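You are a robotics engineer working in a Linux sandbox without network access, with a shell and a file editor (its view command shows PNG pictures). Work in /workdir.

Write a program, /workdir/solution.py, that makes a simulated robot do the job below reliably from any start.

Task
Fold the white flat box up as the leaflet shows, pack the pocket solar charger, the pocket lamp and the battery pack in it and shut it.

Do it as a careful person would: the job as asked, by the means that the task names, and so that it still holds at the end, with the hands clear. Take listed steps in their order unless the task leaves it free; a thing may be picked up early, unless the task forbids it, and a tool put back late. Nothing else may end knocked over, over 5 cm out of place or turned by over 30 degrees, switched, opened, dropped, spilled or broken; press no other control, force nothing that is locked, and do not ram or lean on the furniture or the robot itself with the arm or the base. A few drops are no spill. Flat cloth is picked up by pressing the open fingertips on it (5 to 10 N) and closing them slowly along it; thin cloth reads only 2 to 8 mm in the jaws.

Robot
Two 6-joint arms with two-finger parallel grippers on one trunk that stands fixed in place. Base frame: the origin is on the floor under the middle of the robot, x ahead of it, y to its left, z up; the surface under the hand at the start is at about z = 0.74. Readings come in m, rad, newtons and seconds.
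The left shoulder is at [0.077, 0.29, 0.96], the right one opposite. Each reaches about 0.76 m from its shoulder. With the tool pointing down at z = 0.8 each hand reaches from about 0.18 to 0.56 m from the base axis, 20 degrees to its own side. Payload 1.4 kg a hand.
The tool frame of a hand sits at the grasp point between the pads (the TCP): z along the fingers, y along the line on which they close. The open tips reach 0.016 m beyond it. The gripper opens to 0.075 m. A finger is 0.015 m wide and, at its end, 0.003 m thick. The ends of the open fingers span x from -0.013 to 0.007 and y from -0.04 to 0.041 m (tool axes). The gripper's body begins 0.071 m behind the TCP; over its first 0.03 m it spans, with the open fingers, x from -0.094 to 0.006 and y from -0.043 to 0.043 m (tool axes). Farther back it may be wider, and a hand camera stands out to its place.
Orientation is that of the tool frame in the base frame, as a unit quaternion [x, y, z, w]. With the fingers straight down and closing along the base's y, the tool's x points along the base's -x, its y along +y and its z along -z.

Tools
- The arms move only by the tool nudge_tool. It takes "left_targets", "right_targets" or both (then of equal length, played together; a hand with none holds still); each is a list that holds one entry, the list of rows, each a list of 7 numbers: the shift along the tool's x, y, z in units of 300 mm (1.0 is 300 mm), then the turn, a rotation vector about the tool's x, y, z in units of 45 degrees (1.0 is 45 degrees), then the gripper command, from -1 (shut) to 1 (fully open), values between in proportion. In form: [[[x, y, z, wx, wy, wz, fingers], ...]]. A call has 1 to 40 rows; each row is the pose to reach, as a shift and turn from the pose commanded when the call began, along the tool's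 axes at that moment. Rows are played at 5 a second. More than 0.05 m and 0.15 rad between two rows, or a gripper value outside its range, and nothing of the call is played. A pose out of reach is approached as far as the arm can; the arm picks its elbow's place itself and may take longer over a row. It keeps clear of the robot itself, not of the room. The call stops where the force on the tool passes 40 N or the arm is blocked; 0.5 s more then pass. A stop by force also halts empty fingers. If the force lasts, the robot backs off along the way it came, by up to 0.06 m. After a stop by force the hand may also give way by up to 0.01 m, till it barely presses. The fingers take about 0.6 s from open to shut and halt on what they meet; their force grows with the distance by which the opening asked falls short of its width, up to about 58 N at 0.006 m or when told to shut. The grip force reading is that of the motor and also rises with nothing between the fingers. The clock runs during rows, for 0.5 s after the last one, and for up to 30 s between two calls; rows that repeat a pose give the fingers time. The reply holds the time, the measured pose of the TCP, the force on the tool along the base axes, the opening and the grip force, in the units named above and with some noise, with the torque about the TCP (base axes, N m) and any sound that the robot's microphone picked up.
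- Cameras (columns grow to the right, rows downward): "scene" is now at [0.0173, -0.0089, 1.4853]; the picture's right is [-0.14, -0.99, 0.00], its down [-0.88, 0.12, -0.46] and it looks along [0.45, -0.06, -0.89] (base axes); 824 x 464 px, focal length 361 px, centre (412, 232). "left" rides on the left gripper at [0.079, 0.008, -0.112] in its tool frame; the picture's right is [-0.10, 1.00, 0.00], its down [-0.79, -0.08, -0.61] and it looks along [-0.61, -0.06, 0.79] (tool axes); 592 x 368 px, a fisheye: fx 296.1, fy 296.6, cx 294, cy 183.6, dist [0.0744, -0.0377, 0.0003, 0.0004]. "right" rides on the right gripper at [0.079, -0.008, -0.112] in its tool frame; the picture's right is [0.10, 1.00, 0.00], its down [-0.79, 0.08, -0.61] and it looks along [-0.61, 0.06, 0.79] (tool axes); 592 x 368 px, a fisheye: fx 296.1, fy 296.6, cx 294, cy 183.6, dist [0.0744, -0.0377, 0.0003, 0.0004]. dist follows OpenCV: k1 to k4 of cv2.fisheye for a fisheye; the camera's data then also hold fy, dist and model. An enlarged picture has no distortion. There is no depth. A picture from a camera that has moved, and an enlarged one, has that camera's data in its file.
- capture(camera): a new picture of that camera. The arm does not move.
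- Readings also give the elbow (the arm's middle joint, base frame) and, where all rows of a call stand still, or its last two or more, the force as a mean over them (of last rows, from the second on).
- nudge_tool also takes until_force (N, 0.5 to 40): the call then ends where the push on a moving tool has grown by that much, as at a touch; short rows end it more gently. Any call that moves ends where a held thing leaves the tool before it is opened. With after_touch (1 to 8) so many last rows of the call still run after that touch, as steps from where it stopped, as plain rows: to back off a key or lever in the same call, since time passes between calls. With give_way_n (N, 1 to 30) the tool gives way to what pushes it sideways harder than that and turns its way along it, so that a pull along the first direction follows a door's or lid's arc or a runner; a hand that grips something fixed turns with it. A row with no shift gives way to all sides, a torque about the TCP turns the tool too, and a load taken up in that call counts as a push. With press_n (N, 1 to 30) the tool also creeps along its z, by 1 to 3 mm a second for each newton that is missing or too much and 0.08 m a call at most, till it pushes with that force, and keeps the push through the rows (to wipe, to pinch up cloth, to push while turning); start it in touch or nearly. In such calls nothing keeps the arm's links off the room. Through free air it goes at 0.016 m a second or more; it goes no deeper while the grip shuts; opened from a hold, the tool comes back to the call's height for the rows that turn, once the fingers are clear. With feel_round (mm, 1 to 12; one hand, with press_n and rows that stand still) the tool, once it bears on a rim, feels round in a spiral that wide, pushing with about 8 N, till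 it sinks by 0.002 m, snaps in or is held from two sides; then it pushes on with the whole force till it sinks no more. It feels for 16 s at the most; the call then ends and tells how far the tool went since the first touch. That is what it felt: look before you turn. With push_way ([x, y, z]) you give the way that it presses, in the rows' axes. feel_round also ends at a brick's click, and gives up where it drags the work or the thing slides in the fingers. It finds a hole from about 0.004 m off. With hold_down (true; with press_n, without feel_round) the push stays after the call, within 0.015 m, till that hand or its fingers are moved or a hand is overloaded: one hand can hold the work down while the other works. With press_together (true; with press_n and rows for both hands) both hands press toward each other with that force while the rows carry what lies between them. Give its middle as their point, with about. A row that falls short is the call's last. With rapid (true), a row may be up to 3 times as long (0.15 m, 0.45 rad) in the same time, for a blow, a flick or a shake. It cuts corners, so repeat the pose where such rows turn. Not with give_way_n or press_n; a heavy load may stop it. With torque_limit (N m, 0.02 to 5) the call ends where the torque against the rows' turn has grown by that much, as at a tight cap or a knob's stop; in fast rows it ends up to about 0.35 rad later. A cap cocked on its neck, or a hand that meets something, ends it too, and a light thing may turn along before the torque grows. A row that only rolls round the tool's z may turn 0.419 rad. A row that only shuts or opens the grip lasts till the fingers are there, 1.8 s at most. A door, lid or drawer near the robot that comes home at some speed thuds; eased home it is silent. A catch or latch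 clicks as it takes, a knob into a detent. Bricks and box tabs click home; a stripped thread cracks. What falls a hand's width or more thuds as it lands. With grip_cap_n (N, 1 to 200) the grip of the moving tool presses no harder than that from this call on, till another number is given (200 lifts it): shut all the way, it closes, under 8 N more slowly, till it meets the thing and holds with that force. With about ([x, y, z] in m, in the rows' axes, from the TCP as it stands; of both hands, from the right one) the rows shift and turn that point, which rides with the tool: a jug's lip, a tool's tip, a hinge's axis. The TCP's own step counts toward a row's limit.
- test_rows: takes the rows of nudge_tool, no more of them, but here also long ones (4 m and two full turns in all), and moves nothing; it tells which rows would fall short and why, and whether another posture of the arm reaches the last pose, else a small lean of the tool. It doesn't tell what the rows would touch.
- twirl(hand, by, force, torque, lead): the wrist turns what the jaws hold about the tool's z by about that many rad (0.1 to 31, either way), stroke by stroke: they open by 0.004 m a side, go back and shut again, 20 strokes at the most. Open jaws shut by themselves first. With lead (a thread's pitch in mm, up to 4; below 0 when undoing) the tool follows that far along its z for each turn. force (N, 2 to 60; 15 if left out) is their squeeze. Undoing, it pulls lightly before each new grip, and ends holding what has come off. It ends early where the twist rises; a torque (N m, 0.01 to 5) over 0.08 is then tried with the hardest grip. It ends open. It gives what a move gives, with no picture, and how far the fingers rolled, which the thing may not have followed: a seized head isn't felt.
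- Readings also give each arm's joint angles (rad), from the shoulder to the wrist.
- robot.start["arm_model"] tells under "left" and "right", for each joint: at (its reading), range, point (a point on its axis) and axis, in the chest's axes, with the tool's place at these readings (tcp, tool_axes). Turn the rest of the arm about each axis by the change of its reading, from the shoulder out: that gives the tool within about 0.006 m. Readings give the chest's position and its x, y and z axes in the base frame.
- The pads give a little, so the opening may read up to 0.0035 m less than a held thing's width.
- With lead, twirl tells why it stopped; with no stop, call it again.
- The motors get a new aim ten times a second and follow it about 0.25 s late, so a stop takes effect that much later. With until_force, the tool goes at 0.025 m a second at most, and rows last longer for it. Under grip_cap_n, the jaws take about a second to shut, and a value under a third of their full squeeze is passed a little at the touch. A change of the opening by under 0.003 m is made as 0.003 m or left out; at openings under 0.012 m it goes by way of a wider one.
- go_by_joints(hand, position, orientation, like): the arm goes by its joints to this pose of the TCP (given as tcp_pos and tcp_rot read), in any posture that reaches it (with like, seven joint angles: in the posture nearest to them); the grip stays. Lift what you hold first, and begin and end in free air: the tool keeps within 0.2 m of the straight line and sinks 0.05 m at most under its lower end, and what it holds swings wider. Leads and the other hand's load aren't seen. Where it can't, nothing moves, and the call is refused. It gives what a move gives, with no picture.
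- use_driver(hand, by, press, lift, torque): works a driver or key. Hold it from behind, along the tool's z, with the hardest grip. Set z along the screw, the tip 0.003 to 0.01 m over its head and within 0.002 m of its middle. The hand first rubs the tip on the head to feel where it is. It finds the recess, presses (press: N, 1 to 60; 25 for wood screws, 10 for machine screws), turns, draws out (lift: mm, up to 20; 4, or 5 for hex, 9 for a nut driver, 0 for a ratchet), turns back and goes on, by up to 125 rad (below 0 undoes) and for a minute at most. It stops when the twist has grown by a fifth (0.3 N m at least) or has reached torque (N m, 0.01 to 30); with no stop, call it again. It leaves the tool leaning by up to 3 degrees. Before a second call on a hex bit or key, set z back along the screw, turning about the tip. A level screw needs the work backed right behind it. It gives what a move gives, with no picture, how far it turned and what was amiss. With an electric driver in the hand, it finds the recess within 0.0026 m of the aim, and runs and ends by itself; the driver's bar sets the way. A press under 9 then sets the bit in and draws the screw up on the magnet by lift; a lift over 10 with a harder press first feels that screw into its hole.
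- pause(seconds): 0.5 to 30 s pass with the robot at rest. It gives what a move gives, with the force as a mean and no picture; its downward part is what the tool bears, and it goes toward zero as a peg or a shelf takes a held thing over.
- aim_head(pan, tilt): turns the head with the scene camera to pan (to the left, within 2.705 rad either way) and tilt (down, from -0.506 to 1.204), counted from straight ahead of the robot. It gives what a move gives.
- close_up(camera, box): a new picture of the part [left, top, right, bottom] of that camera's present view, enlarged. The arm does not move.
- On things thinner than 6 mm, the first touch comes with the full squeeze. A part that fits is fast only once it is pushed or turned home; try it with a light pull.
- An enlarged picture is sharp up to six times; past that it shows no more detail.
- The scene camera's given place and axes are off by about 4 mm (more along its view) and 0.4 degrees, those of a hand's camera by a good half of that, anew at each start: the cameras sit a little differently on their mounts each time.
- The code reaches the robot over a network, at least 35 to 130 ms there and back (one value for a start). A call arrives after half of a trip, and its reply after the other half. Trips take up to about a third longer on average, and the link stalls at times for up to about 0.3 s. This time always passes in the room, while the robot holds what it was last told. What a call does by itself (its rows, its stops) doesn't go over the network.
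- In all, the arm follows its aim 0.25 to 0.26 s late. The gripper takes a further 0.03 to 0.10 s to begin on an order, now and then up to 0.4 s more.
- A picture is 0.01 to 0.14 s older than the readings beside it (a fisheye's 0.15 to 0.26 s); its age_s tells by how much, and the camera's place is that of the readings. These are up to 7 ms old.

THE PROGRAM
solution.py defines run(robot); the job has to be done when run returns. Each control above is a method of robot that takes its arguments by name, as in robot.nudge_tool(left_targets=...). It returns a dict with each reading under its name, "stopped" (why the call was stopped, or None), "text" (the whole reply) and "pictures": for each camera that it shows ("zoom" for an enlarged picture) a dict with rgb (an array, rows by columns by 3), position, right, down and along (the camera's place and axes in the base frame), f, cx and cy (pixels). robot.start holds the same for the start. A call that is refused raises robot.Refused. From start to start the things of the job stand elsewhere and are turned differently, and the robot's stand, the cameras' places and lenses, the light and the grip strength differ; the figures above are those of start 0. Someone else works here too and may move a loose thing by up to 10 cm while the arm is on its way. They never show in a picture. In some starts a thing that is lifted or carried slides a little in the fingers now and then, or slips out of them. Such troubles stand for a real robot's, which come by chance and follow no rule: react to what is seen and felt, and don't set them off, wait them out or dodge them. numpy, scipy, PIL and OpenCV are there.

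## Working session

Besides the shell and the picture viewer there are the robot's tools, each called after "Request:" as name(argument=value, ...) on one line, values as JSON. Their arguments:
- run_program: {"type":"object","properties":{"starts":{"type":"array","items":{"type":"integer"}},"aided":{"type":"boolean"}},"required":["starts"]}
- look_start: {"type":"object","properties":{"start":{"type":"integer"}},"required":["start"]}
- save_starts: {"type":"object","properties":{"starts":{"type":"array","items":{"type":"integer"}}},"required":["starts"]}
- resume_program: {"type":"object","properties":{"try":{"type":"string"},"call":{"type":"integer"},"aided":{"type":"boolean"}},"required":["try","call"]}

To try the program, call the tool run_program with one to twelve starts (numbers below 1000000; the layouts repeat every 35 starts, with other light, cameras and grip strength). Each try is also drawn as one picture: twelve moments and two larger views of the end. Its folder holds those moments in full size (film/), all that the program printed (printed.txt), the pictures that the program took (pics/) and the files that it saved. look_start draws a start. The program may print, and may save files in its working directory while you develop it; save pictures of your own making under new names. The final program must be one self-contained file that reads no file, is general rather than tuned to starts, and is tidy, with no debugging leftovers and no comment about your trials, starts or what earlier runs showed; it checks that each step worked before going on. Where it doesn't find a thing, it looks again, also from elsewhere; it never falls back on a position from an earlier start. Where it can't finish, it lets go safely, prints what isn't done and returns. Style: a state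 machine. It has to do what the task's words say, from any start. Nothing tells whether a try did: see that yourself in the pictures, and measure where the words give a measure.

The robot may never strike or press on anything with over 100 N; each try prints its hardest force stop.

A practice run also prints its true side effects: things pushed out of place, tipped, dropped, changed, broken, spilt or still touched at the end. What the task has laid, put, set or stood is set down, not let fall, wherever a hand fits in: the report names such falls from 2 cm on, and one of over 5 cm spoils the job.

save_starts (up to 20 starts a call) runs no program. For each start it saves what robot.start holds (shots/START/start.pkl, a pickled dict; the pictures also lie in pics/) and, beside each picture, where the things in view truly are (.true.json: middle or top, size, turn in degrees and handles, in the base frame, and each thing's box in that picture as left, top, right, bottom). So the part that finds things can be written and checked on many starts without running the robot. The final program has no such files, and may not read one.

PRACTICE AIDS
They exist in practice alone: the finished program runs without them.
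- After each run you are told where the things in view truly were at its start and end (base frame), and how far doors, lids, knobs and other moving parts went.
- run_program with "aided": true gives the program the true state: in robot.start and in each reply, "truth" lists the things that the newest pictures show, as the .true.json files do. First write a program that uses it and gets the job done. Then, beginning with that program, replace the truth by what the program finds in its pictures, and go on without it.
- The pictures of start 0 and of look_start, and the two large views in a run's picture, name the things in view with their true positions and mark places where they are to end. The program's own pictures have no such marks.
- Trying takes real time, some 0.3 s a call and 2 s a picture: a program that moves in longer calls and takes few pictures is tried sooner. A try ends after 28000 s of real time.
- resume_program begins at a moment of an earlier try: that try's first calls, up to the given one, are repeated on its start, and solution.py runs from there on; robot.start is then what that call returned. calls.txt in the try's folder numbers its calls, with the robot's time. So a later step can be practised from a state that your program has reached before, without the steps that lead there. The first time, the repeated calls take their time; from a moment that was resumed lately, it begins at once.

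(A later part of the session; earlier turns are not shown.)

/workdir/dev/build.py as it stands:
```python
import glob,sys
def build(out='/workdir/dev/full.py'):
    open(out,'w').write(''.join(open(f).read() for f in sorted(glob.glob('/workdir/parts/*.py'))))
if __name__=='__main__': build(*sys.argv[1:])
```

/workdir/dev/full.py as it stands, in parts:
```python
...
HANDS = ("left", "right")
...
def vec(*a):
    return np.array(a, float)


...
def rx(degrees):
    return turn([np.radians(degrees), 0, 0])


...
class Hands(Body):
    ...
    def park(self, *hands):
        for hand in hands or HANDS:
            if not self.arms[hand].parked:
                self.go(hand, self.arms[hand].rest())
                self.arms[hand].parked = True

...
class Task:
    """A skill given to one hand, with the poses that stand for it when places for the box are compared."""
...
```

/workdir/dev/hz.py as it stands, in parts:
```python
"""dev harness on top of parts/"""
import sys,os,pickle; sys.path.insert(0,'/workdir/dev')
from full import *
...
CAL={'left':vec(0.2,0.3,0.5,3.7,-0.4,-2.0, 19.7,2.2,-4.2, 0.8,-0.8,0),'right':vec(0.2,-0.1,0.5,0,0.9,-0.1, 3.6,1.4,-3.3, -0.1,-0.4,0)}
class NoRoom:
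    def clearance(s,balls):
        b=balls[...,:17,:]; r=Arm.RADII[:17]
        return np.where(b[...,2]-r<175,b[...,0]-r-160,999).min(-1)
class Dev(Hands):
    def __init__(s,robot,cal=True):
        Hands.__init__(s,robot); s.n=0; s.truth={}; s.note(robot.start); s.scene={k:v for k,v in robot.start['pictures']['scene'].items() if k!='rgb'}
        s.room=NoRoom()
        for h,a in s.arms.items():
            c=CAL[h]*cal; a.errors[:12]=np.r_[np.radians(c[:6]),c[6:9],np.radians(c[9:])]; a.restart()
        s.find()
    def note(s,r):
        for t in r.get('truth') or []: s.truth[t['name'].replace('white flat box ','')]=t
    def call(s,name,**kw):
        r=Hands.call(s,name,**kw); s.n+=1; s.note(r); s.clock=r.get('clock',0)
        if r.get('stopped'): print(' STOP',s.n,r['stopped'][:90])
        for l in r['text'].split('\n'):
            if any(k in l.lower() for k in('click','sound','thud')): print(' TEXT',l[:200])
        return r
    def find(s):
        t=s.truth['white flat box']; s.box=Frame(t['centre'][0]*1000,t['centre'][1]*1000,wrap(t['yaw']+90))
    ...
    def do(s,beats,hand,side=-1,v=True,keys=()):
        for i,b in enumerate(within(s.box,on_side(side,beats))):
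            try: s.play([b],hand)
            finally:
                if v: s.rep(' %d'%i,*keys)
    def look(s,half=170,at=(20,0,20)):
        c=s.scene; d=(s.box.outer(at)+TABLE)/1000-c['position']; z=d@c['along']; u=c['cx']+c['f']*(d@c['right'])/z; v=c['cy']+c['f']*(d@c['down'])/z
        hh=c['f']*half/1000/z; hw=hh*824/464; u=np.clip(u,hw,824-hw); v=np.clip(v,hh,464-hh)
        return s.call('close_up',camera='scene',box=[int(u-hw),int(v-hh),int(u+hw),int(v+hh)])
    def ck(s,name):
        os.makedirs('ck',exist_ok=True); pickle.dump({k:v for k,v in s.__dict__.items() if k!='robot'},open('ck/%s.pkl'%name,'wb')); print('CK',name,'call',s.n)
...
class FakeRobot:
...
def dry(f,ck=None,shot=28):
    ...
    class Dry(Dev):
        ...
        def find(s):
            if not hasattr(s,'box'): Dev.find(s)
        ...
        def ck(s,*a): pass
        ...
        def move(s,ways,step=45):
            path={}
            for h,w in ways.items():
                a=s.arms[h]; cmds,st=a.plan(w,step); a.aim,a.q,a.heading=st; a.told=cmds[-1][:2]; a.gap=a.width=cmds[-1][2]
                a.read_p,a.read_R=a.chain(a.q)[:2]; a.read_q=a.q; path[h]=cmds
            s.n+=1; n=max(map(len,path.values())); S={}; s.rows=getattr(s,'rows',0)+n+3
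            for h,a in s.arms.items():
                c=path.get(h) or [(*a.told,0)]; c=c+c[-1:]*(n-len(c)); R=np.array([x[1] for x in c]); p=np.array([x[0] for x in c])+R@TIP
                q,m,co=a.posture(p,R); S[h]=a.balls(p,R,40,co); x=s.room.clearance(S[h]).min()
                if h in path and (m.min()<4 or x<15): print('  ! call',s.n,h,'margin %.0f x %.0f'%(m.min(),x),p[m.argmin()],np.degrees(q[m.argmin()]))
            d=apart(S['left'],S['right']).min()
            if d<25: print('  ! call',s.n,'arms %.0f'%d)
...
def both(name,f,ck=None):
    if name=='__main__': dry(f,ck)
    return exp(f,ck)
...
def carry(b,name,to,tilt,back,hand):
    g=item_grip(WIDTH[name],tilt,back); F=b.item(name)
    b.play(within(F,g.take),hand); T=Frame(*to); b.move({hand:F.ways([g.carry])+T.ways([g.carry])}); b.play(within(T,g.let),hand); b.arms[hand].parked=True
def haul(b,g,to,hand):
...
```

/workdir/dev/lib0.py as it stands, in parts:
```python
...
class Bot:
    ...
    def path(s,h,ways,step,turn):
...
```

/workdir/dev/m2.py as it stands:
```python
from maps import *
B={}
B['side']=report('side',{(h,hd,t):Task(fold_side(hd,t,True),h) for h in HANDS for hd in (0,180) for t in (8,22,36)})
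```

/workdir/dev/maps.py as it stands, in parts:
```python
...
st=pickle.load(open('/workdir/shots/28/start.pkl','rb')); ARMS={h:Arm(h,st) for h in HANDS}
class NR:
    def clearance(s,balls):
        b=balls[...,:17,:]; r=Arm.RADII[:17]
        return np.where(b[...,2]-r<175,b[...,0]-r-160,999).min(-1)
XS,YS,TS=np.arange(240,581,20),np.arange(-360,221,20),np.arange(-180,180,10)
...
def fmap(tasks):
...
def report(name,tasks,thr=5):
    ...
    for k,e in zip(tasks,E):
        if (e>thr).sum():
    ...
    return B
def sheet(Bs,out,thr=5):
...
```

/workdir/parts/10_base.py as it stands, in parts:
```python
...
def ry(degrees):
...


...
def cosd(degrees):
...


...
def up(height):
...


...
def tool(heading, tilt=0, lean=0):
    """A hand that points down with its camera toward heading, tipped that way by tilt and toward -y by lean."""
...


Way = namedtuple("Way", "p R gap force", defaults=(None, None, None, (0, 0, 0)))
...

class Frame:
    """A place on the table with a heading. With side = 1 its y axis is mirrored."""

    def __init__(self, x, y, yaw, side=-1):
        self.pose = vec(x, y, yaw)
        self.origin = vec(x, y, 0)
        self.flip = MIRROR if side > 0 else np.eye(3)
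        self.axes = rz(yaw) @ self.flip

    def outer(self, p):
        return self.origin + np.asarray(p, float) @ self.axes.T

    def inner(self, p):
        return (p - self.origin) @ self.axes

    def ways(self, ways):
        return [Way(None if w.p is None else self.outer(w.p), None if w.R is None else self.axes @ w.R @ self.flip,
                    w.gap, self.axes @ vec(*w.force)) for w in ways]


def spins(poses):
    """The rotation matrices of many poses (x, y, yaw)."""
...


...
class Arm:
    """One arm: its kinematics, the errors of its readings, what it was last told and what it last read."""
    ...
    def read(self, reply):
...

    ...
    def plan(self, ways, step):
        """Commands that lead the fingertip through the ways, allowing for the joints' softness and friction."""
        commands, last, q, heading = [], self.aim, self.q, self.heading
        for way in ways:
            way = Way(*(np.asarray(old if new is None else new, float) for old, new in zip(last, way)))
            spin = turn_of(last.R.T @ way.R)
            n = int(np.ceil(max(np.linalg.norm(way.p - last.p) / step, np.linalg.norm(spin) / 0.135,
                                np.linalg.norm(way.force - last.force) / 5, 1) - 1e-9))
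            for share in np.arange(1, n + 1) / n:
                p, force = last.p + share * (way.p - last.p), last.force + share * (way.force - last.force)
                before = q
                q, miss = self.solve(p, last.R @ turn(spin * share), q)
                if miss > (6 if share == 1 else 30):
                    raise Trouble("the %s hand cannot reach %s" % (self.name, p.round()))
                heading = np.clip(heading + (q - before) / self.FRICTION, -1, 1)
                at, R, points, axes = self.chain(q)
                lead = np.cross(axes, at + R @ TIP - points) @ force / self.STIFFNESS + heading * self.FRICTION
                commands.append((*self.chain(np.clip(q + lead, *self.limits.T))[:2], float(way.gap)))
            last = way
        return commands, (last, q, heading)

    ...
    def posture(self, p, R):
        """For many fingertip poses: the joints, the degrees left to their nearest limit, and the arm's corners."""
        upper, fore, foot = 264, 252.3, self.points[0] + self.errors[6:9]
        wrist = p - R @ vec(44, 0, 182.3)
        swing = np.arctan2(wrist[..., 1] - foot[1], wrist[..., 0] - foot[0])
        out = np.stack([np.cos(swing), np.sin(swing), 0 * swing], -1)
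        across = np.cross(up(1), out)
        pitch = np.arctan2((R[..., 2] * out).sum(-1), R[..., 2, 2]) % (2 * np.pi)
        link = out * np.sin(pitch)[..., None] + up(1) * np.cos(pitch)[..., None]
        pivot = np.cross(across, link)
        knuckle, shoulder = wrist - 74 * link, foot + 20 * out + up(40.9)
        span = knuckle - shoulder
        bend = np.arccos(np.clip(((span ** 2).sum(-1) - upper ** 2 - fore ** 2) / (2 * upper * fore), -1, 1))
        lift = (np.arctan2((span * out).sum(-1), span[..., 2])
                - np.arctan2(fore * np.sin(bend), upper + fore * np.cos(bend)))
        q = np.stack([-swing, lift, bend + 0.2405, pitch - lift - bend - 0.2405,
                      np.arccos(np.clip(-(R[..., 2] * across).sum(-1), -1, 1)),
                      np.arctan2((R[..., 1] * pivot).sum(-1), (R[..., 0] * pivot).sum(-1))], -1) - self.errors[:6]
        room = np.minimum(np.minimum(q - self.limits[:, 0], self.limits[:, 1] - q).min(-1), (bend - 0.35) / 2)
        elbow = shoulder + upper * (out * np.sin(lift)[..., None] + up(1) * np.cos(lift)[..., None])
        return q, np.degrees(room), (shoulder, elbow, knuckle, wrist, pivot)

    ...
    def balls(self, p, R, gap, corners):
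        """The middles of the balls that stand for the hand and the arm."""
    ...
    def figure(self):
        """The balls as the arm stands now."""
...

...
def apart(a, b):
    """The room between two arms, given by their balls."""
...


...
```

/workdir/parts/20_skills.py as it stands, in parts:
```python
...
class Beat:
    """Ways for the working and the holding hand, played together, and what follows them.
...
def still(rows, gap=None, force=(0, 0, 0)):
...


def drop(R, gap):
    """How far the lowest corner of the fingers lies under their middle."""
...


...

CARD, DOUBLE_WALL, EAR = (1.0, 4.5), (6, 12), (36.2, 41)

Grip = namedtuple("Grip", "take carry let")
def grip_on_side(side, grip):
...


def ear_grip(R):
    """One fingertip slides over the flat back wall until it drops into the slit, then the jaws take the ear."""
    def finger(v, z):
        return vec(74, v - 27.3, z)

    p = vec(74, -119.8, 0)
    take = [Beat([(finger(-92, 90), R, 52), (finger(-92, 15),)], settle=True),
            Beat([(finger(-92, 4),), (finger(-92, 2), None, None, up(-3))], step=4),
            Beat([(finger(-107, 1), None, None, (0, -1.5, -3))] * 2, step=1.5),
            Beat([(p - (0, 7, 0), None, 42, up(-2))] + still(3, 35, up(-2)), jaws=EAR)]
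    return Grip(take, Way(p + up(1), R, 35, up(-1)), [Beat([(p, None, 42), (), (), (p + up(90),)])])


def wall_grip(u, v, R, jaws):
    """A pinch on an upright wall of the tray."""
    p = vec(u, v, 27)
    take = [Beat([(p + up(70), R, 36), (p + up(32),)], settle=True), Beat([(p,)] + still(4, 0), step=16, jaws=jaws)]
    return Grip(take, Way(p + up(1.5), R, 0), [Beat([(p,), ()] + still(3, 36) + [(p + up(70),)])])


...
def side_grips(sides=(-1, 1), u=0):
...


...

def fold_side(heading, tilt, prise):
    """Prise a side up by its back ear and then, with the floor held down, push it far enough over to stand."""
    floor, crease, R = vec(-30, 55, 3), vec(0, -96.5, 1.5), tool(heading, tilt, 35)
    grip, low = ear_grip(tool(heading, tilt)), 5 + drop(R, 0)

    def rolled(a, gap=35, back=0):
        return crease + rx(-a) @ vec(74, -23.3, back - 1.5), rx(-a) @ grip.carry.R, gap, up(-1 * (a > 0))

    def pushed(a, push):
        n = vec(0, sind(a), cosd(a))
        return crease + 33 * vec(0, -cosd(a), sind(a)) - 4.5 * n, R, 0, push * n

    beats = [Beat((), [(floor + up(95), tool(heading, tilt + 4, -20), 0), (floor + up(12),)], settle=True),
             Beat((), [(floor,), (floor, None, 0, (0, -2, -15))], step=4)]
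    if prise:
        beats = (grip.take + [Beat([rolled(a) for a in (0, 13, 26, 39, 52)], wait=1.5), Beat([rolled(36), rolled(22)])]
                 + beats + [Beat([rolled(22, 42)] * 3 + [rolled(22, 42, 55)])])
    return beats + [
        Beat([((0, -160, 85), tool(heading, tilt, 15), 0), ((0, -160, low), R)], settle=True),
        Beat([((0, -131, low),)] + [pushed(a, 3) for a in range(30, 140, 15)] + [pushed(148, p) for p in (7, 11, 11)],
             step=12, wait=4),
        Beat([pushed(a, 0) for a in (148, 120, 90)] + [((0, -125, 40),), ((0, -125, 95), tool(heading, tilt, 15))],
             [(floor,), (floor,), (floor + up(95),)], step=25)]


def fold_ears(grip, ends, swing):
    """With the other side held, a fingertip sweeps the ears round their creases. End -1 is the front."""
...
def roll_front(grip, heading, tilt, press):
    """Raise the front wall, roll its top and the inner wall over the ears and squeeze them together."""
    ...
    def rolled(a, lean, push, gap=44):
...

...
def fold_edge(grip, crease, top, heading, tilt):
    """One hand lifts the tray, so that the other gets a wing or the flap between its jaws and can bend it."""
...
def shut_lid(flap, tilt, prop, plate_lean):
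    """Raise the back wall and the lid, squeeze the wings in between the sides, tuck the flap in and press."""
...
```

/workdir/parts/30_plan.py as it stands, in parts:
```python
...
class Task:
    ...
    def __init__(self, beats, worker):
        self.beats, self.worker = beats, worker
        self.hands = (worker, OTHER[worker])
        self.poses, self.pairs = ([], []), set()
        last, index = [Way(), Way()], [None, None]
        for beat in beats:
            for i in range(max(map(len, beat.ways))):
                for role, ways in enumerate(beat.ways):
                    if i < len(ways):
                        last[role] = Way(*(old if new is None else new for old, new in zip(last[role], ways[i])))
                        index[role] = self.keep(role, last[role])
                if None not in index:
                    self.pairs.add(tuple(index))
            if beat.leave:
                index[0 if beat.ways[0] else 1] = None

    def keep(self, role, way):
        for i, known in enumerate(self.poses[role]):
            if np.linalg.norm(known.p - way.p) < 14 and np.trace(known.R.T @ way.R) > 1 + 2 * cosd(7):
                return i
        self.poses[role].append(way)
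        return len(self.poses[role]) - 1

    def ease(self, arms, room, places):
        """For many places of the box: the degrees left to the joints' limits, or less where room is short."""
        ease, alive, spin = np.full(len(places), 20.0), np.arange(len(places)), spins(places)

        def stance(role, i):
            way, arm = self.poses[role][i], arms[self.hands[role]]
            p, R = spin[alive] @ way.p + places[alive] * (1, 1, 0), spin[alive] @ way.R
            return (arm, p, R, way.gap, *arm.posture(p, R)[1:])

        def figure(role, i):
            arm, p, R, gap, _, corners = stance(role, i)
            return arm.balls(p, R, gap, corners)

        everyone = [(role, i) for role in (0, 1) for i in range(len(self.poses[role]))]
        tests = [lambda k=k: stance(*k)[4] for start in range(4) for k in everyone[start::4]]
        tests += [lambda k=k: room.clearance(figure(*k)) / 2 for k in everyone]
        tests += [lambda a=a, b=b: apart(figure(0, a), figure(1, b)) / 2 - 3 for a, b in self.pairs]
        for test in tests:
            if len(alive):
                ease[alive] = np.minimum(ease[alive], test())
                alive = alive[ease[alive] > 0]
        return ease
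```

```bash
cd /workdir; python3 - <<'E'
s=open('parts/20_skills.py').read()
s=s.replace('''    beats = [Beat((), [(floor + up(95), tool(heading, tilt + 4, -20), 0), (floor + up(12),)], settle=True),''','''    holder = ry(tilt * cosd(heading)) @ tool(90, 18)
    beats = [Beat((), [(floor + up(95), holder, 0), (floor + up(12),)], settle=True),''')
open('parts/20_skills.py','w').write(s)
s=open('parts/30_plan.py').read()
s=s.replace("if np.linalg.norm(known.p - way.p) < 14 and np.trace(known.R.T @ way.R) > 1 + 2 * cosd(7):\n                return i","if np.linalg.norm(known.p - way.p) < 14 and np.trace(known.R.T @ way.R) > 1 + 2 * cosd(7):\n                if np.linalg.norm(way.force) > np.linalg.norm(known.force):\n                    self.poses[role][i] = known._replace(force=way.force)\n                return i")
s=s.replace("last[role] = Way(*(old if new is None else new for old, new in zip(last[role], ways[i])))","last[role] = follow(last[role], ways[i])")
s=s.replace("room.clearance(figure(*k)) / 2","room.clearance(figure(*k), np.linalg.norm(self.poses[k[0]][k[1]].force)) / 2")
open('parts/30_plan.py','w').write(s)
s=open('parts/10_base.py').read()
s=s.replace('''

class Frame:''','''

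def follow(last, way):
    return Way(*(old if new is None else np.asarray(new, float) for old, new in zip(last, way)))


class Frame:''')
s=s.replace("            way = Way(*(np.asarray(old if new is None else new, float) for old, new in zip(last, way)))\n","            way = follow(last, way)\n")
s=s.replace("room = np.minimum(np.minimum(q - self.limits[:, 0], self.limits[:, 1] - q).min(-1), (bend - 0.35) / 2)","room = np.minimum(np.minimum(q - self.limits[:, 0], self.limits[:, 1] - q).min(-1),\n                          np.minimum((bend - 0.35) / 2, lift + 0.45))")
open('parts/10_base.py','w').write(s)
s=open('dev/hz.py').read()
a=s.index('class NoRoom'); b=s.index('class Dev')
s=s[:a]+'''class NoRoom:
    def clearance(s,balls,push=0):
        b=balls[...,:17,:]; r=Arm.RADII[:17]
        return (np.hypot(np.maximum(b[...,0]-170,0),np.maximum(b[...,2]-130,0))-r).min(-1)-2*push
'''+s[b:]
s=s.replace("for k in('click','sound','thud'))","for k in('click','sound','thud','out of reach'))")
s=s.replace("if h in path and (m.min()<4 or x<15)","if h in path and (m.min()<4 or x<5)")
open('dev/hz.py','w').write(s)
s=open('dev/maps.py').read()
a=s.index('class NR'); b=s.index('XS,YS')
s=s[:a]+'NR=NoRoom\n'+s[b:]
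open('dev/maps.py','w').write(s)
E
python3 dev/build.py; cd dev; python3 m2.py; cd ..
cat > solution.py <<'E'
import sys; sys.path.insert(0,'/workdir/dev')
from hz import *
def f(b):
    b.find()
    b.do(fold_side(180,22,True),'right',keys=('rs','rbe')); b.park(); b.look(); b.find()
    haul(b,side_grips((-1,))[3],(440,-70,-10),'right'); b.park()
    b.do(fold_side(180,36,True),'left',1,keys=('ls','lbe')); b.park(); b.look(); b.find(); b.ck('sides')
run=both(__name__,f,'084_start63:flat')
E
python3 solution.py
```

```text
== side 1.4s cells 495
   ('right', 180, 8) 91 only 34 best 10 (320, -140, 10) x [320 440] y [-240  -20] yaw [-20  20]
   ('right', 180, 22) 257 only 125 best 13 (360, -40, 10) x [340 500] y [-260   40] yaw [-40  30]
   ('right', 180, 36) 287 only 204 best 14 (440, -80, -20) x [400 580] y [-300  100] yaw [-50  20]
  ! call 61 arms 24
dry end 69 seconds 131.0
```

```bash
cd /workdir/dev; cat >> maps.py <<'E'
def why(t,place,room=None,n=4):
    room=room or NR(); P=vec(*place)[None]; S=spins(P)[0]; L=[]; fig={}
    for role in (0,1):
        a=ARMS[t.hands[role]]
        for i,w in enumerate(t.poses[role]):
            p=S@w.p+P[0]*(1,1,0); R=S@w.R; q,m,co=a.posture(p,R); fig[role,i]=a.balls(p,R,w.gap,co)
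            L.append((round(float(m)),'joint',t.hands[role],w.p.round(),np.degrees(q).round())); L.append((round(float(room.clearance(fig[role,i],np.linalg.norm(w.force)))/2),'room',t.hands[role],w.p.round(),w.force))
    for a,b in t.pairs: L.append((round(float(apart(fig[0,a],fig[1,b]))/2-3),'arms',t.poses[0][a].p.round(),t.poses[1][b].p.round()))
    L.sort(key=lambda x:x[0])
    for x in L[:n]: print('   ',*x)
E
python3 - <<'E'
import sys; sys.path.insert(0,'/workdir/dev')
from maps import *
why(Task(fold_side(0,22,True),'left'),(440,0,170))
why(Task(fold_side(180,22,True),'right'),(420,-60,0))
why(Task(fold_side(180,22,True),'right'),(420,-60,30))
E
```

```text
    -13 arms [  74. -118.   10.] [-30.  55.  98.]
    0 arms [ 74. -98.  60.] [-30.  55.  15.]
    1 arms [  74. -118.   10.] [-30.  55.  15.]
    26 joint left [  74. -112.   19.] [ 49.  57.  85.  54. 143.  37.]
    11 joint right [  74. -112.   19.] [-34.  72.  55.  63.  35. -28.]
    13 arms [ 74. -98.  60.] [-30.  55.  15.]
    16 arms [  74. -118.   10.] [-30.  55.  15.]
    18 arms [  74. -118.   10.] [-30.  55.  98.]
    -7 arms [  74. -118.   10.] [-30.  55.  98.]
    13 arms [ 74. -98.  60.] [-30.  55.  15.]
    16 arms [  74. -118.   10.] [-30.  55.  15.]
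    18 joint right [  74. -119.   90.] [-19.  47.  69.  42.  94.  10.]
```

```bash
cd /workdir; python3 - <<'E'
s=open('parts/20_skills.py').read()
s=s.replace('''    holder = ry(tilt * cosd(heading)) @ tool(90, 18)
    beats = [Beat((), [(floor + up(95), holder, 0), (floor + up(12),)], settle=True),''','''    holder = ry(tilt * cosd(heading)) @ rx(-22) @ tool(holder)
    beats = [Beat((), [(floor + (0, 30, 95), holder, 0), (floor + up(12),)], settle=True),''').replace("def fold_side(heading, tilt, prise):","def fold_side(heading, tilt, holder, prise):").replace("[(floor,), (floor,), (floor + up(95),)], step=25)]","[(floor,), (floor,), (floor + (0, 30, 95),)], step=25)]")
open('parts/20_skills.py','w').write(s)
E
python3 dev/build.py; cd dev; cat > m2.py <<'E'
from maps import *
B={}
B['side']=report('side',{(h,hd,t,o):Task(fold_side(hd,t,o,True),h) for h in HANDS for hd in (0,180) for t in (8,22,36) for o in (0,45,90,135,180)})
E
python3 m2.py
```

```text
== side 6.8s cells 2113
   ('left', 0, 8, 0) 223 only 0 best 20 (400, -20, 160) x [360 500] y [-120  220] yaw [-180  170]
   ('left', 0, 8, 45) 205 only 0 best 18 (420, 120, 170) x [360 500] y [-120  220] yaw [-180  170]
   ('left', 0, 8, 135) 138 only 22 best 11 (400, 200, 160) x [320 520] y [-20 220] yaw [-180  170]
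   ('left', 0, 8, 180) 62 only 0 best 16 (380, 80, 150) x [360 420] y [-40 220] yaw [140 160]
   ('left', 0, 22, 0) 468 only 0 best 20 (400, -100, 150) x [380 580] y [-180  220] yaw [-180  170]
   ('left', 0, 22, 45) 437 only 0 best 19 (500, 0, 170) x [380 580] y [-160  220] yaw [-180  170]
   ('left', 0, 22, 135) 389 only 20 best 14 (440, 200, 160) x [360 580] y [-200  220] yaw [-180  170]
   ('left', 0, 22, 180) 90 only 0 best 19 (400, 160, 150) x [380 460] y [-100  220] yaw [140 160]
   ('left', 0, 36, 0) 816 only 6 best 20 (420, -180, 150) x [380 580] y [-260  220] yaw [-180  170]
   ('left', 0, 36, 45) 793 only 12 best 20 (420, -180, 150) x [380 580] y [-260  220] yaw [-180  170]
   ('left', 0, 36, 135) 699 only 26 best 13 (440, -160, 150) x [380 580] y [-240  220] yaw [-180  170]
   ('left', 0, 36, 180) 93 only 0 best 18 (440, 40, 140) x [400 500] y [-100  220] yaw [130 160]
   ('right', 180, 8, 0) 40 only 1 best 14 (400, -180, 20) x [380 440] y [-300  -80] yaw [10 30]
   ('right', 180, 8, 45) 217 only 13 best 20 (380, -220, -10) x [360 460] y [-300  -20] yaw [-20  40]
   ('right', 180, 8, 90) 220 only 27 best 13 (340, -140, 0) x [320 460] y [-280  -20] yaw [-20  30]
   ('right', 180, 8, 135) 132 only 0 best 20 (380, -180, 0) x [340 440] y [-260  -60] yaw [-20  30]
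   ('right', 180, 8, 180) 123 only 0 best 20 (380, -180, -10) x [360 460] y [-280  -80] yaw [-20  30]
   ('right', 180, 22, 0) 55 only 2 best 14 (440, -220, 20) x [400 480] y [-300    0] yaw [10 30]
   ('right', 180, 22, 45) 394 only 11 best 20 (400, -260, -10) x [380 540] y [-320   40] yaw [-30  40]
   ('right', 180, 22, 90) 447 only 22 best 16 (400, -240, -10) x [340 520] y [-300   40] yaw [-40  40]
   ('right', 180, 22, 135) 335 only 0 best 18 (420, -160, -20) x [360 520] y [-280   20] yaw [-30  30]
   ('right', 180, 22, 180) 308 only 0 best 20 (400, -220, -10) x [380 520] y [-300   20] yaw [-30  40]
   ('right', 180, 36, 0) 61 only 0 best 16 (480, -140, 30) x [460 520] y [-260   60] yaw [20 40]
   ('right', 180, 36, 45) 532 only 32 best 20 (440, -260, -10) x [400 580] y [-340   80] yaw [-20  40]
   ('right', 180, 36, 90) 698 only 36 best 20 (440, -40, 10) x [380 580] y [-320  120] yaw [-40  40]
   ('right', 180, 36, 135) 661 only 4 best 15 (440, -80, -20) x [380 580] y [-320   80] yaw [-40  40]
   ('right', 180, 36, 180) 632 only 18 best 20 (420, -260, -10) x [400 580] y [-320   80] yaw [-40  50]
```

```bash
cd /workdir; cat > solution.py <<'E'
import sys; sys.path.insert(0,'/workdir/dev')
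from hz import *
def f(b):
    b.find()
    b.do(fold_side(180,22,90,True),'right',keys=('rs','rbe')); b.park(); b.look(); b.find()
    haul(b,side_grips((-1,))[3],(440,-70,-10),'right'); b.park()
    b.do(fold_side(180,36,180,True),'left',1,keys=('ls','lbe')); b.park(); b.look(); b.find(); b.ck('sides')
run=both(__name__,f,'084_start63:flat')
E
python3 solution.py
```

```text
dry end 69 seconds 120.2
```

Request:
resume_program(try="084_start63", call=31, aided=true)

```text
start 63: the program ran to its end; ended at 75 s after 8 calls; force stops 0; side effects: pk box right back ear is still touched; picture: runs/091_start63/film.png
truly, at the start (base frame, m): white flat box middle [0.378, -0.088, 0.741], turned -90.0 degrees; pocket solar charger middle [0.356, 0.105, 0.748], turned 56.0 degrees; white flat box inside top [0.38, -0.088, 0.743], turned -90.0 degrees; pocket lamp middle [0.453, 0.107, 0.749], turned -126.0 degrees; battery pack middle [0.548, 0.113, 0.749], turned -26.0 degrees; white flat box front wall middle [0.299, -0.088, 0.741], turned to -0.0 degrees (shut 90.0, open 0.0); white flat box wall top middle [0.273, -0.088, 0.741], turned to -0.0 degrees (shut 90.0, open 0.0); white flat box inner wall middle [0.248, -0.088, 0.741], turned to -0.0 degrees (shut 90.0, open 0.0); white flat box right front ear middle [0.297, -0.207, 0.741], turned to -0.0 degrees (shut 90.0, open 0.0); white flat box right side middle [0.378, -0.207, 0.741], turned to 0.0 degrees (shut 90.0, open 0.0); white flat box left front ear middle [0.297, 0.031, 0.741], turned to -0.0 degrees (shut 90.0, open 0.0); white flat box back wall middle [0.458, -0.088, 0.741], turned to -0.0 degrees (shut 90.0, open 0.0); white flat box left side middle [0.378, 0.031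, 0.741], turned to 0.0 degrees (shut 90.0, open 0.0); white flat box right back ear middle [0.457, -0.207, 0.741], turned to 0.0 degrees (shut 90.0, open 0.0); white flat box left back ear middle [0.457, 0.031, 0.741], turned to 0.0 degrees (shut 90.0, open 0.0); white flat box lid middle [0.532, -0.088, 0.741], turned to -0.0 degrees (shut 90.0, open 0.0)
truly, at the end (base frame, m): white flat box middle [0.393, -0.077, 0.741], turned -89.0 degrees; pocket solar charger middle [0.319, 0.172, 0.748], turned 90.0 degrees; white flat box inside top [0.395, -0.077, 0.743], turned -89.0 degrees; pocket lamp middle [0.408, 0.175, 0.749], turned -90.0 degrees; battery pack middle [0.548, 0.113, 0.749], turned -26.0 degrees; white flat box right back ear middle [0.473, -0.195, 0.741], turned to 0.0 degrees (shut 90.0, open 0.0); white flat box right side middle [0.394, -0.196, 0.741], turned to 0.0 degrees (shut 90.0, open 0.0); white flat box right lid wing middle [0.55, -0.183, 0.742], turned to 0.1 degrees (shut 90.0, open 0.0); white flat box back wall middle [0.472, -0.076, 0.742], turned to 0.0 degrees (shut 90.0, open 0.0); white flat box right front ear middle [0.313, -0.197, 0.742], turned to -0.0 degrees (shut 90.0, open 0.0); white flat box lid middle [0.546, -0.075, 0.742], turned to 0.0 degrees (shut 90.0, open 0.0); white flat box front wall middle [0.314, -0.078, 0.742], turned to 0.0 degrees (shut 90.0, open 0.0); white flat box lid flap middle [0.616, -0.074, 0.742], turned to 0.0 degrees (shut 90.0, open 0.0); white flat box wall top middle [0.288, -0.078, 0.742], turned to 0.0 degrees (shut 90.0, open 0.0); white flat box inner wall middle [0.262, -0.079, 0.742], turned to -0.0 degrees (shut 90.0, open 0.0); white flat box left back ear middle [0.47,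 0.043, 0.742], turned to 0.2 degrees (shut 90.0, open 0.0)
truly, parts that move: white flat box front wall turns from 90 (shut) to 0 (open) degrees: -0 at the start, -0 to -0 on the way, 0 at the end; white flat box wall top turns from 90 (shut) to 0 (open) degrees: -0 at the start, -0 to -0 on the way, 0 at the end; white flat box inner wall turns from 90 (shut) to 0 (open) degrees: -0 at the start, -0 to -0 on the way, -0 at the end; white flat box right front ear turns from 90 (shut) to 0 (open) degrees: -0 at the start, -0 to -0 on the way, -0 at the end; white flat box right side turns from 90 (shut) to 0 (open) degrees: 0 at the start, 0 to 1.2 on the way, 0 at the end; white flat box left front ear turns from 90 (shut) to 0 (open) degrees: -0 at the start, -0 to -0 on the way, -0 at the end; white flat box back wall turns from 90 (shut) to 0 (open) degrees: -0 at the start, -0 to -0 on the way, 0 at the end; white flat box left side turns from 90 (shut) to 0 (open) degrees: 0 at the start, 0 to 0 on the way, 0 at the end
 0 t69 r(74 -120 14) F(1 -1 -0) w52.2 rs 1 rbe 0 
 1 t70 r(73 -120 3) F(-0 1 -3) w52.2 rs 1 rbe 0 
 2 t73 r(74 -128 2) F(-1 -2 -2) w52.4 rs 1 rbe 0 
 3 t75 r(74 -123 2) F(1 -0 -3) w34.8 rs 0 rbe 0 
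TROUBLE at call 38 the right jaws read 34.8 mm
```

```bash
cd /workdir; python3 - <<'E'
s=open('parts/20_skills.py').read()
a=s.index('def ear_grip('); b=s.index('def wall_grip(')
s=s[:a]+'''def ear_grip(R):
    """One fingertip slides over the flat back wall until it drops into the slit, then the jaws take the ear."""
    def finger(v, z):
        return vec(74, v - 27.3, z) + low

    low, p = up(drop(R, 0)), vec(74, -119.8, drop(R, 0))
    take = [Beat([(finger(-92, 90), rx(-2) @ R, 52), (finger(-92, 14),)], settle=True),
            Beat([(finger(-92, 4),), (finger(-92, 3), None, None, up(-3))], step=4),
            Beat([(finger(-106, 1), None, None, (0, -1.5, -3))] * 2, step=1.5),
            Beat([(p - (0, 7, 0), R, 46, up(-7)), (p - (0, 4, 0), R, 41, up(-7))] + still(3, 35.5, up(-7)), jaws=EAR)]
    return Grip(take, Way(p + up(1), R, 35.5, up(-1)), [Beat([(p, None, 42), (), (), (p + up(90),)])])


'''+s[b:]
s=s.replace("(36.2, 41)","(36.8, 41)").replace("def rolled(a, gap=35, back=0):\n        return crease + rx(-a) @ vec(74, -23.3, back - 1.5), rx(-a) @ grip.carry.R, gap, up(-1 * (a > 0))","def rolled(a, gap=grip.carry.gap, back=0):\n        return crease + rx(-a) @ (grip.carry.p - crease + up(back - 1)), rx(-a) @ grip.carry.R, gap, up(-1)")
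open('parts/20_skills.py','w').write(s)
E
python3 dev/build.py; python3 solution.py
```

```text
dry end 69 seconds 120.6
```

Request:
resume_program(try="084_start63", call=31, aided=true)

```text
start 63: the program ran to its end; ended at 197 s after 59 calls; force stops 1, the hardest at 40 N; side effects: none; picture: runs/092_start63/film.png
truly, at the start (base frame, m): white flat box middle [0.378, -0.088, 0.741], turned -90.0 degrees; pocket solar charger middle [0.356, 0.105, 0.748], turned 56.0 degrees; white flat box inside top [0.38, -0.088, 0.743], turned -90.0 degrees; pocket lamp middle [0.453, 0.107, 0.749], turned -126.0 degrees; battery pack middle [0.548, 0.113, 0.749], turned -26.0 degrees; white flat box front wall middle [0.299, -0.088, 0.741], turned to -0.0 degrees (shut 90.0, open 0.0); white flat box wall top middle [0.273, -0.088, 0.741], turned to -0.0 degrees (shut 90.0, open 0.0); white flat box inner wall middle [0.248, -0.088, 0.741], turned to -0.0 degrees (shut 90.0, open 0.0); white flat box right front ear middle [0.297, -0.207, 0.741], turned to -0.0 degrees (shut 90.0, open 0.0); white flat box right side middle [0.378, -0.207, 0.741], turned to 0.0 degrees (shut 90.0, open 0.0); white flat box left front ear middle [0.297, 0.031, 0.741], turned to -0.0 degrees (shut 90.0, open 0.0); white flat box back wall middle [0.458, -0.088, 0.741], turned to -0.0 degrees (shut 90.0, open 0.0); white flat box left side middle [0.378, 0.031, 0.741], turned to 0.0 degrees (shut 90.0, open 0.0); white flat box right back ear middle [0.457, -0.207, 0.741], turned to 0.0 degrees (shut 90.0, open 0.0); white flat box left back ear middle [0.457, 0.031, 0.741], turned to 0.0 degrees (shut 90.0, open 0.0); white flat box lid middle [0.532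, -0.088, 0.741], turned to -0.0 degrees (shut 90.0, open 0.0)
truly, at the end (base frame, m): white flat box middle [0.44, -0.068, 0.741], turned -98.0 degrees; pocket solar charger middle [0.319, 0.172, 0.748], turned 90.0 degrees; white flat box inside top [0.442, -0.068, 0.743], turned -98.0 degrees; pocket lamp middle [0.408, 0.175, 0.749], turned -90.0 degrees; battery pack middle [0.548, 0.113, 0.749], turned -26.0 degrees; white flat box right front ear middle [0.346, -0.157, 0.764], turned to -0.7 degrees (shut 90.0, open 0.0); red plug middle [0.277, -0.782, 0.746], turned 0.0 degrees; white flat box right side middle [0.427, -0.167, 0.764], turned to 80.0 degrees (shut 90.0, open 0.0); box leaflet middle [0.644, -0.478, 0.873], turned -90.0 degrees; white flat box right back ear middle [0.505, -0.178, 0.764], turned to -0.5 degrees (shut 90.0, open 0.0); green plug middle [0.307, -0.847, 0.746], turned 0.0 degrees
truly, parts that move: white flat box front wall turns from 90 (shut) to 0 (open) degrees: -0 at the start, -0 to 1.1 on the way, 0.2 at the end; white flat box wall top turns from 90 (shut) to 0 (open) degrees: -0 at the start, -0 to -0 on the way, 0 at the end; white flat box inner wall turns from 90 (shut) to 0 (open) degrees: -0 at the start, -0 to -0 on the way, -0 at the end; white flat box right front ear turns from 90 (shut) to 0 (open) degrees: -0 at the start, -9 to -0 on the way, -0.7 at the end; white flat box right side turns from 90 (shut) to 0 (open) degrees: 0 at the start, 0 to 138.8 on the way, 80 at the end; white flat box left front ear turns from 90 (shut) to 0 (open) degrees: -0 at the start, -14.8 to 1 on the way, -0.1 at the end; white flat box back wall turns from 90 (shut) to 0 (open) degrees: -0 at the start, -0.7 to 0.7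 on the way, 0.4 at the end; white flat box left side turns from 90 (shut) to 0 (open) degrees: 0 at the start, 0 to 141.5 on the way, 81.8 at the end
 0 t69 r(75 -119 17) F(1 -1 -1) w52.2 rs 1 rbe 0 
 1 t70 r(71 -120 4) F(-0 0 -3) w52.2 rs 1 rbe 0 
 2 t73 r(72 -127 3) F(-0 -2 -3) w52.4 rs 1 rbe 0 
 3 t75 r(68 -124 -0) F(1 1 -7) w38.4 rs 1 rbe -0 box (1 -4 2) -1 0
 4 t79 r(71 -110 19) F(1 2 -2) w38.4 rs 52 rbe 1 box (3 1 2) 0 0
 5 t81 r(73 -119 10) F(-1 -1 -2) w38.4 rs 23 rbe 1 box (4 -0 1) 0 0
 6 t90 l(-28 53 17) F(-0 0 -1) w0.0 r(73 -120 10) F(-0 -0 0) w38.4 rs 23 rbe 1 box (3 -0 2) 0 0
 7 t92 l(-35 55 0) F(-1 -0 -14) w0.0 r(73 -120 10) F(-1 1 2) w38.4 rs 23 rbe 1 box (3 -0 1) 0 0
 STOP 47 stopped in row 5 (left hand): the force on the tool passed its limit at 40 N (the readings
 8 t95 l(-36 53 0) F(-0 -0 -16) w0.0 r(71 -100 57) F(2 -0 -0) w42.4 rs 23 rbe 0 box (2 -1 1) -1 0
 9 t99 l(-37 53 0) F(-0 -0 -16) w0.0 r(-0 -161 9) F(-1 -0 1) w0.0 rs 23 rbe 0 box (2 -1 1) -1 0
 10 t107 l(-37 53 0) F(-0 -0 -16) w0.0 r(0 -72 24) F(-2 4 -6) w0.0 rs 139 rbe -9 box (2 -1 1) -1 0
 11 t109 l(-34 87 92) F(0 1 1) w0.0 r(-1 -124 99) F(-1 -1 1) w0.0 rs 80 rbe -0 box (2 -1 1) -1 0
hauled t135 r(0 -97 97) F(-1 1 0) w36.0 rs 80 box (-3 0 2) 1 0
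 0 t148 l(72 120 17) F(-1 -0 -0) w52.4 ls 1 lbe 1 
 1 t149 l(69 119 7) F(-1 1 -2) w52.2 ls 1 lbe 1 
 2 t152 l(68 134 4) F(-0 2 -3) w52.4 ls 1 lbe 0 box (0 4 1) 1 0
 3 t154 l(65 127 1) F(0 -1 -6) w38.4 ls 1 lbe -0 box (-0 8 1) 1 0
 4 t159 l(72 108 22) F(0 -1 -2) w38.4 ls 51 lbe 1 box (5 1 2) 0 0
 5 t160 l(73 119 13) F(-0 0 -1) w38.4 ls 22 lbe 2 box (5 1 1) 0 0
 6 t169 l(73 120 13) F(-1 1 0) w38.4 r(-29 -54 15) F(-0 1 -1) w0.0 ls 22 lbe 1 box (5 1 1) 0 0
 7 t171 l(73 120 13) F(-2 1 -1) w38.4 r(-33 -56 2) F(-0 2 -13) w0.0 ls 22 lbe 1 box (5 1 1) 0 0
 8 t173 l(69 96 62) F(2 -2 0) w42.4 r(-34 -56 1) F(1 3 -18) w0.0 ls 22 lbe 1 box (3 1 1) 2 0
 9 t176 l(-1 160 11) F(0 0 -0) w0.0 r(-34 -56 1) F(1 3 -17) w0.0 ls 22 lbe 1 box (3 2 1) 2 0
 10 t184 l(-0 74 21) F(-1 -5 -7) w0.0 r(-34 -56 1) F(-0 4 -17) w0.0 ls 142 lbe -15 box (3 1 1) 1 0
 11 t187 l(-0 124 94) F(0 1 1) w0.0 r(-32 -85 98) F(-0 -1 -0) w0.0 ls 82 lbe -0 box (3 1 1) 1 0
CK sides call 90
```

```bash
cd /workdir; python3 - <<'E'
s=open('parts/20_skills.py').read()
s=s.replace("[pushed(148, p) for p in (7, 11, 11)],\n             step=12, wait=4)","[pushed(150, p) for p in (7, 11, 14)],\n             step=12, wait=4.5)").replace("(floor, None, 0, (0, -2, -15))","(floor, None, 0, (0, -2, -12))").replace("for a in (148, 120, 90)]","for a in (145, 120, 90)]")
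open('parts/20_skills.py','w').write(s)
E
python3 dev/build.py; cd dev; cat > m2.py <<'E'
from maps import *
import sys
B={}
def rp(name,tasks,thr=5,top=9):
    t0=time.time(); E=fmap(tasks); Bm=E.max(0); K=list(tasks); print('==',name,'%.1fs'%(time.time()-t0),'variants',len(K),'cells',(Bm>thr).sum())
    cover=np.zeros(Bm.shape,bool)
    for _ in range(top):
        g=[((e>thr)&~cover).sum() for e in E]; j=int(np.argmax(g))
        if g[j]<5: break
        e=E[j]; ok=e>thr; cover|=ok; i=np.unravel_index(e.argmax(),e.shape)
        print('  ',K[j],ok.sum(),'+',g[j],'best %.0f'%e.max(),(int(XS[i[0]]),int(YS[i[1]]),int(TS[i[2]])),'x',XS[ok.any((1,2))][[0,-1]],'y',YS[ok.any((0,2))][[0,-1]],'yaw',TS[ok.any((0,1))][[0,-1]])
    B[name]=Bm
if __name__=='__main__':
  rp('ears',{(h,hd,t,sw):Task(fold_ears(grip_on_side(1,wall_grip(0,-97,tool(hd,t),CARD)),(-1,1),sw),h) for h in HANDS for hd in (0,180) for t in (5,28) for sw in (-25,0,25)})
  rp('front',{(h,gh,gt,hd,t,ph,pt):Task(roll_front(wall_grip(20,-97,tool(gh,gt),CARD),hd,t,tool(ph,pt)),h) for h in HANDS for gh in (0,180) for gt in (5,28) for hd in (90,-90) for t in (-10,10,28) for ph,pt in ((-90,10),(90,10),(hd,t+10))})
  rp('wing',{(h,gv,gh,gt,hd,t):Task(fold_edge(wall_grip(-53,gv,tool(gh,gt),DOUBLE_WALL),Frame(165,-92,0),102,hd,t),h) for h in HANDS for gv in (-60,) for gh in (90,-90) for gt in (-10,5,28) for hd in (0,180) for t in (5,20,35)})
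  rp('flap',{(h,gv,gh,gt,hd,t):Task(fold_edge(wall_grip(-53,gv,tool(gh,gt),DOUBLE_WALL),Frame(204.6,0,90),140,hd,t),h) for h in HANDS for gv in (-60,60) for gh in (90,-90) for gt in (-10,5,28) for hd in (0,180) for t in (5,20,35)})
  rp('shut',{(h,t,pr,pl):Task(shut_lid(80,t,pr,pl),h) for h in HANDS for t in (0,15,30) for pr in (-13,0,15) for pl in (10,22,35)})
  sheet(B,'/workdir/pics/a.png')
E
python3 m2.py
```

```text
== ears 5.3s variants 24 cells 1604
   ('left', 0, 28, -25) 408 + 408 best 10 (380, 40, -150) x [340 520] y [-160  220] yaw [-180 -120]
   ('right', 180, 28, 25) 404 + 404 best 10 (440, -100, -30) x [340 520] y [-220  160] yaw [-60   0]
   ('left', 0, 5, 25) 323 + 272 best 9 (400, -80, -170) x [320 460] y [-140  220] yaw [-180  170]
   ('right', 180, 28, -25) 350 + 218 best 11 (480, -100, -30) x [360 520] y [-240  120] yaw [-50  30]
   ('left', 0, 28, 25) 291 + 72 best 11 (480, 100, -150) x [360 520] y [-120  220] yaw [-180  170]
   ('right', 0, 5, -25) 96 + 72 best 9 (320, -180, 10) x [320 440] y [-220   60] yaw [10 40]
   ('right', 180, 5, -25) 191 + 51 best 9 (400, 0, 10) x [320 460] y [-160  140] yaw [-30  50]
   ('left', 0, 5, -25) 231 + 30 best 11 (360, -120, -170) x [320 460] y [-160  140] yaw [-180  170]
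   ('right', 180, 5, 25) 229 + 30 best 11 (360, 120, -10) x [320 460] y [-140  160] yaw [-50  10]
== front 10.0s variants 144 cells 1652
   ('left', 0, 28, -90, 28, -90, 38) 795 + 795 best 20 (420, -100, -90) x [380 580] y [-180  220] yaw [-130  -40]
   ('right', 0, 28, 90, 28, 90, 10) 323 + 323 best 20 (380, 40, 90) x [360 500] y [-160  200] yaw [ 70 130]
   ('left', 0, 28, -90, -10, -90, 0) 222 + 157 best 18 (380, 40, -70) x [320 440] y [-140  220] yaw [-100  -60]
   ('left', 0, 28, -90, 28, -90, 10) 760 + 110 best 20 (380, -120, -90) x [360 580] y [-200  220] yaw [-130  -60]
   ('right', 0, 28, 90, -10, 90, 0) 101 + 67 best 18 (340, 0, 80) x [320 400] y [-120  120] yaw [ 60 100]
   ('right', 0, 28, 90, 28, -90, 10) 98 + 50 best 19 (380, -120, 120) x [340 460] y [-200   80] yaw [110 130]
   ('left', 0, 28, -90, 28, 90, 10) 105 + 36 best 20 (400, 140, -120) x [340 460] y [-80 220] yaw [-130 -100]
   ('left', 0, 28, -90, 10, -90, 20) 505 + 32 best 18 (380, 180, -80) x [360 540] y [-140  220] yaw [-120  -50]
   ('left', 0, 5, -90, 28, -90, 38) 560 + 25 best 20 (420, -100, -90) x [380 560] y [-180  160] yaw [-130  -40]
== wing 4.2s variants 72 cells 2709
   ('right', -60, 90, 28, 180, 35) 970 + 970 best 20 (320, -120, -10) x [280 500] y [-200  200] yaw [-60  40]
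   ('left', -60, 90, 28, 0, 35) 721 + 721 best 20 (300, -240, 110) x [260 520] y [-360  160] yaw [100 170]
   ('right', -60, -90, 28, 0, 20) 430 + 429 best 20 (520, 60, -90) x [400 580] y [-140  220] yaw [-150  -50]
   ('left', -60, 90, 28, 0, 5) 369 + 179 best 20 (400, -200, 140) x [260 500] y [-300  160] yaw [-180  170]
   ('right', -60, -90, -10, 180, 5) 395 + 125 best 20 (340, -20, -40) x [300 520] y [-180  220] yaw [-80 -20]
   ('right', -60, -90, 5, 0, 35) 256 + 65 best 20 (480, 140, -80) x [340 580] y [-60 220] yaw [-110  -50]
   ('left', -60, 90, 5, 0, 35) 465 + 59 best 20 (260, -100, 100) x [240 480] y [-360  120] yaw [100 160]
   ('right', -60, -90, 28, 0, 5) 403 + 53 best 20 (520, 0, -90) x [380 580] y [-160  180] yaw [-140  -40]
   ('right', -60, 90, 5, 180, 35) 613 + 33 best 9 (360, -80, -30) x [260 520] y [-120  180] yaw [-70  30]
== flap 6.5s variants 144 cells 3018
   ('left', -60, 90, 28, 0, 35) 853 + 853 best 20 (340, -200, 50) x [300 560] y [-280  180] yaw [ 40 110]
   ('right', 60, -90, 28, 180, 35) 830 + 830 best 20 (340, -120, -70) x [300 560] y [-180  220] yaw [-110  -40]
   ('left', 60, 90, 28, 0, 35) 670 + 282 best 20 (440, -140, 70) x [400 580] y [-220  220] yaw [ 50 130]
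   ('right', -60, -90, 28, 180, 35) 670 + 282 best 20 (440, -140, -100) x [400 580] y [-220  220] yaw [-130  -50]
   ('left', -60, 90, -10, 0, 35) 602 + 167 best 20 (260, -220, 40) x [240 460] y [-300  180] yaw [30 90]
   ('right', 60, -90, -10, 180, 20) 384 + 162 best 20 (260, -60, -50) x [240 420] y [-200  220] yaw [-90 -40]
   ('left', -60, 90, 5, 0, 5) 276 + 126 best 20 (280, -80, 60) x [240 420] y [-140  180] yaw [ 50 100]
   ('right', 60, -90, 5, 180, 5) 276 + 94 best 20 (280, 0, -60) x [240 420] y [-180  140] yaw [-100  -50]
   ('right', 60, -90, -10, 180, 35) 554 + 49 best 20 (260, 180, -40) x [240 460] y [-180  220] yaw [-90 -30]
== shut 2.9s variants 54 cells 159
   ('right', 30, 15, 35) 156 + 156 best 9 (380, -100, -70) x [380 460] y [-140  200] yaw [-80 -50]
```

View /workdir/pics/a.png

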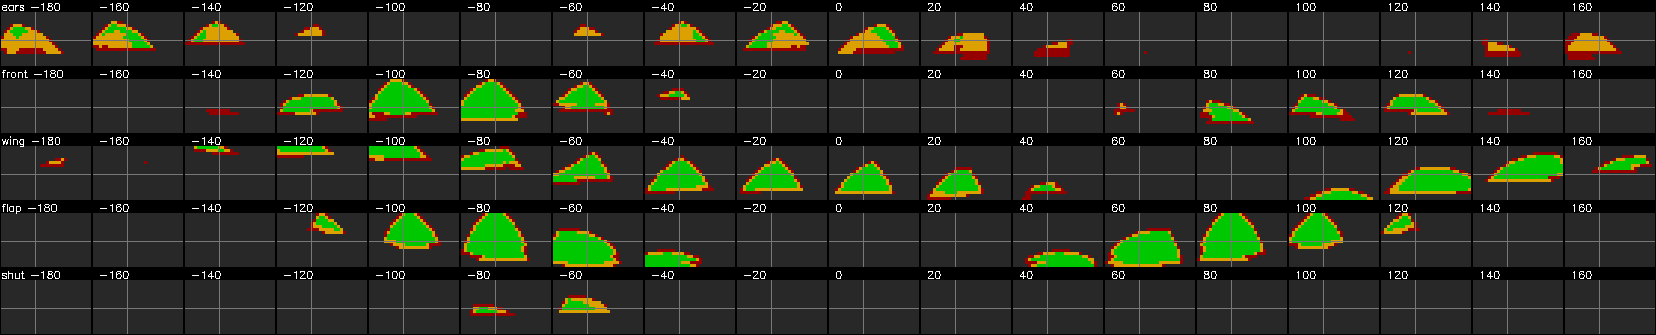

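```bash
cd /workdir/dev; python3 - <<'E'
import sys; sys.path.insert(0,'/workdir/dev')
from maps import *
for v,pl in (((10,-13,22),(368,10,-76)),((20,0,22),(400,0,-70)),((30,15,35),(440,-40,-70)),((30,15,35),(480,-40,-70))):
    print(v,pl); why(Task(shut_lid(80,*v),'right'),pl,n=9)
E
```

```text
(10, -13, 22) (368, 10, -76)
    -5 joint left [-53.  92.  98.] [23. 70. 28. 93. 82. 36.]
    5 joint left [-53.  83.  59.] [23. 66. 45. 80. 82. 37.]
    6 room right [-10. -81.  53.] [ -0.   0. -10.]
    7 joint left [ -7. 125.  60.] [ 24.  62.  48.  64.  65. -39.]
    9 joint left [-53.  76.  30.] [24. 66. 52. 73. 82. 37.]
    10 joint left [  6. 125.  87.] [ 27.  55.  55.  58.  70. -30.]
    10 joint left [-60. 130. 120.] [ 19.  52.  54.  71.  64. -45.]
    13 arms [-10. -81.  53.] [-41.  25.  56.]
    14 joint left [  6. 107.  87.] [ 28.  51.  63.  54.  71. -29.]
(20, 0, 22) (400, 0, -70)
    0 joint left [ -7. 125.  60.] [ 23.  70.  33.  69.  65. -34.]
    4 joint left [  6. 125.  87.] [ 25.  63.  41.  63.  71. -26.]
    6 joint left [-60. 130. 120.] [ 18.  57.  46.  73.  65. -39.]
    9 joint left [  6. 107.  87.] [ 27.  57.  51.  57.  72. -24.]
    10 joint left [-7. 95. 60.] [ 25.  60.  53.  58.  65. -31.]
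    11 joint left [-53.  76. 100.] [26. 53. 56. 71. 90. 46.]
    11 joint left [-50. 135. 110.] [ 20.  52.  57.  60.  70. -31.]
    11 joint left [-0. 95. 78.] [ 27.  56.  56.  56.  69. -26.]
    13 arms [-10. -81.  53.] [-41.  25.  56.]
(30, 15, 35) (440, -40, -70)
    0 joint left [ -7. 125.  60.] [ 23.  72.  33.  55.  58. -28.]
    5 joint left [  6. 125.  87.] [ 25.  63.  43.  47.  66. -21.]
    6 joint left [-60. 130. 120.] [ 18.  58.  46.  59.  57. -33.]
    9 arms [ 16. -71.  99.] [-53.  68.  59.]
    10 joint left [  6. 107.  87.] [ 27.  58.  53.  42.  67. -20.]
    10 joint left [-7. 95. 60.] [ 25.  62.  53.  44.  59. -26.]
    11 joint left [-53.  58.  98.] [ 33.  53.  56.  62. 102.  52.]
    12 joint left [-53.  68.  59.] [ 32.  56.  58.  56. 102.  52.]
    12 joint left [-53.  76.  30.] [ 32.  60.  58.  52. 102.  51.]
(30, 15, 35) (480, -40, -70)
    -10 joint left [  6. 125.  87.] [ 24.  79.  14.  62.  66. -23.]
    -10 joint left [  6. 107.  87.] [ 25.  78.  14.  62.  66. -21.]
    -10 joint left [-7. 95. 60.] [ 23.  81.  14.  64.  59. -28.]
    -10 joint left [ -7. 125.  60.] [ 21.  82.  14.  65.  58. -30.]
    -10 joint left [-60. 130. 120.] [ 17.  75.  14.  75.  56. -35.]
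    -9 joint left [-0. 95. 78.] [ 25.  78.  16.  61.  63. -23.]
    -6 joint left [-50. 135. 110.] [ 19.  71.  22.  63.  63. -28.]
    -5 joint left [-53.  58.  98.] [ 31.  69.  25.  77. 102.  50.]
    -2 joint left [-53.  68.  59.] [ 30.  71.  30.  69. 101.  49.]
```

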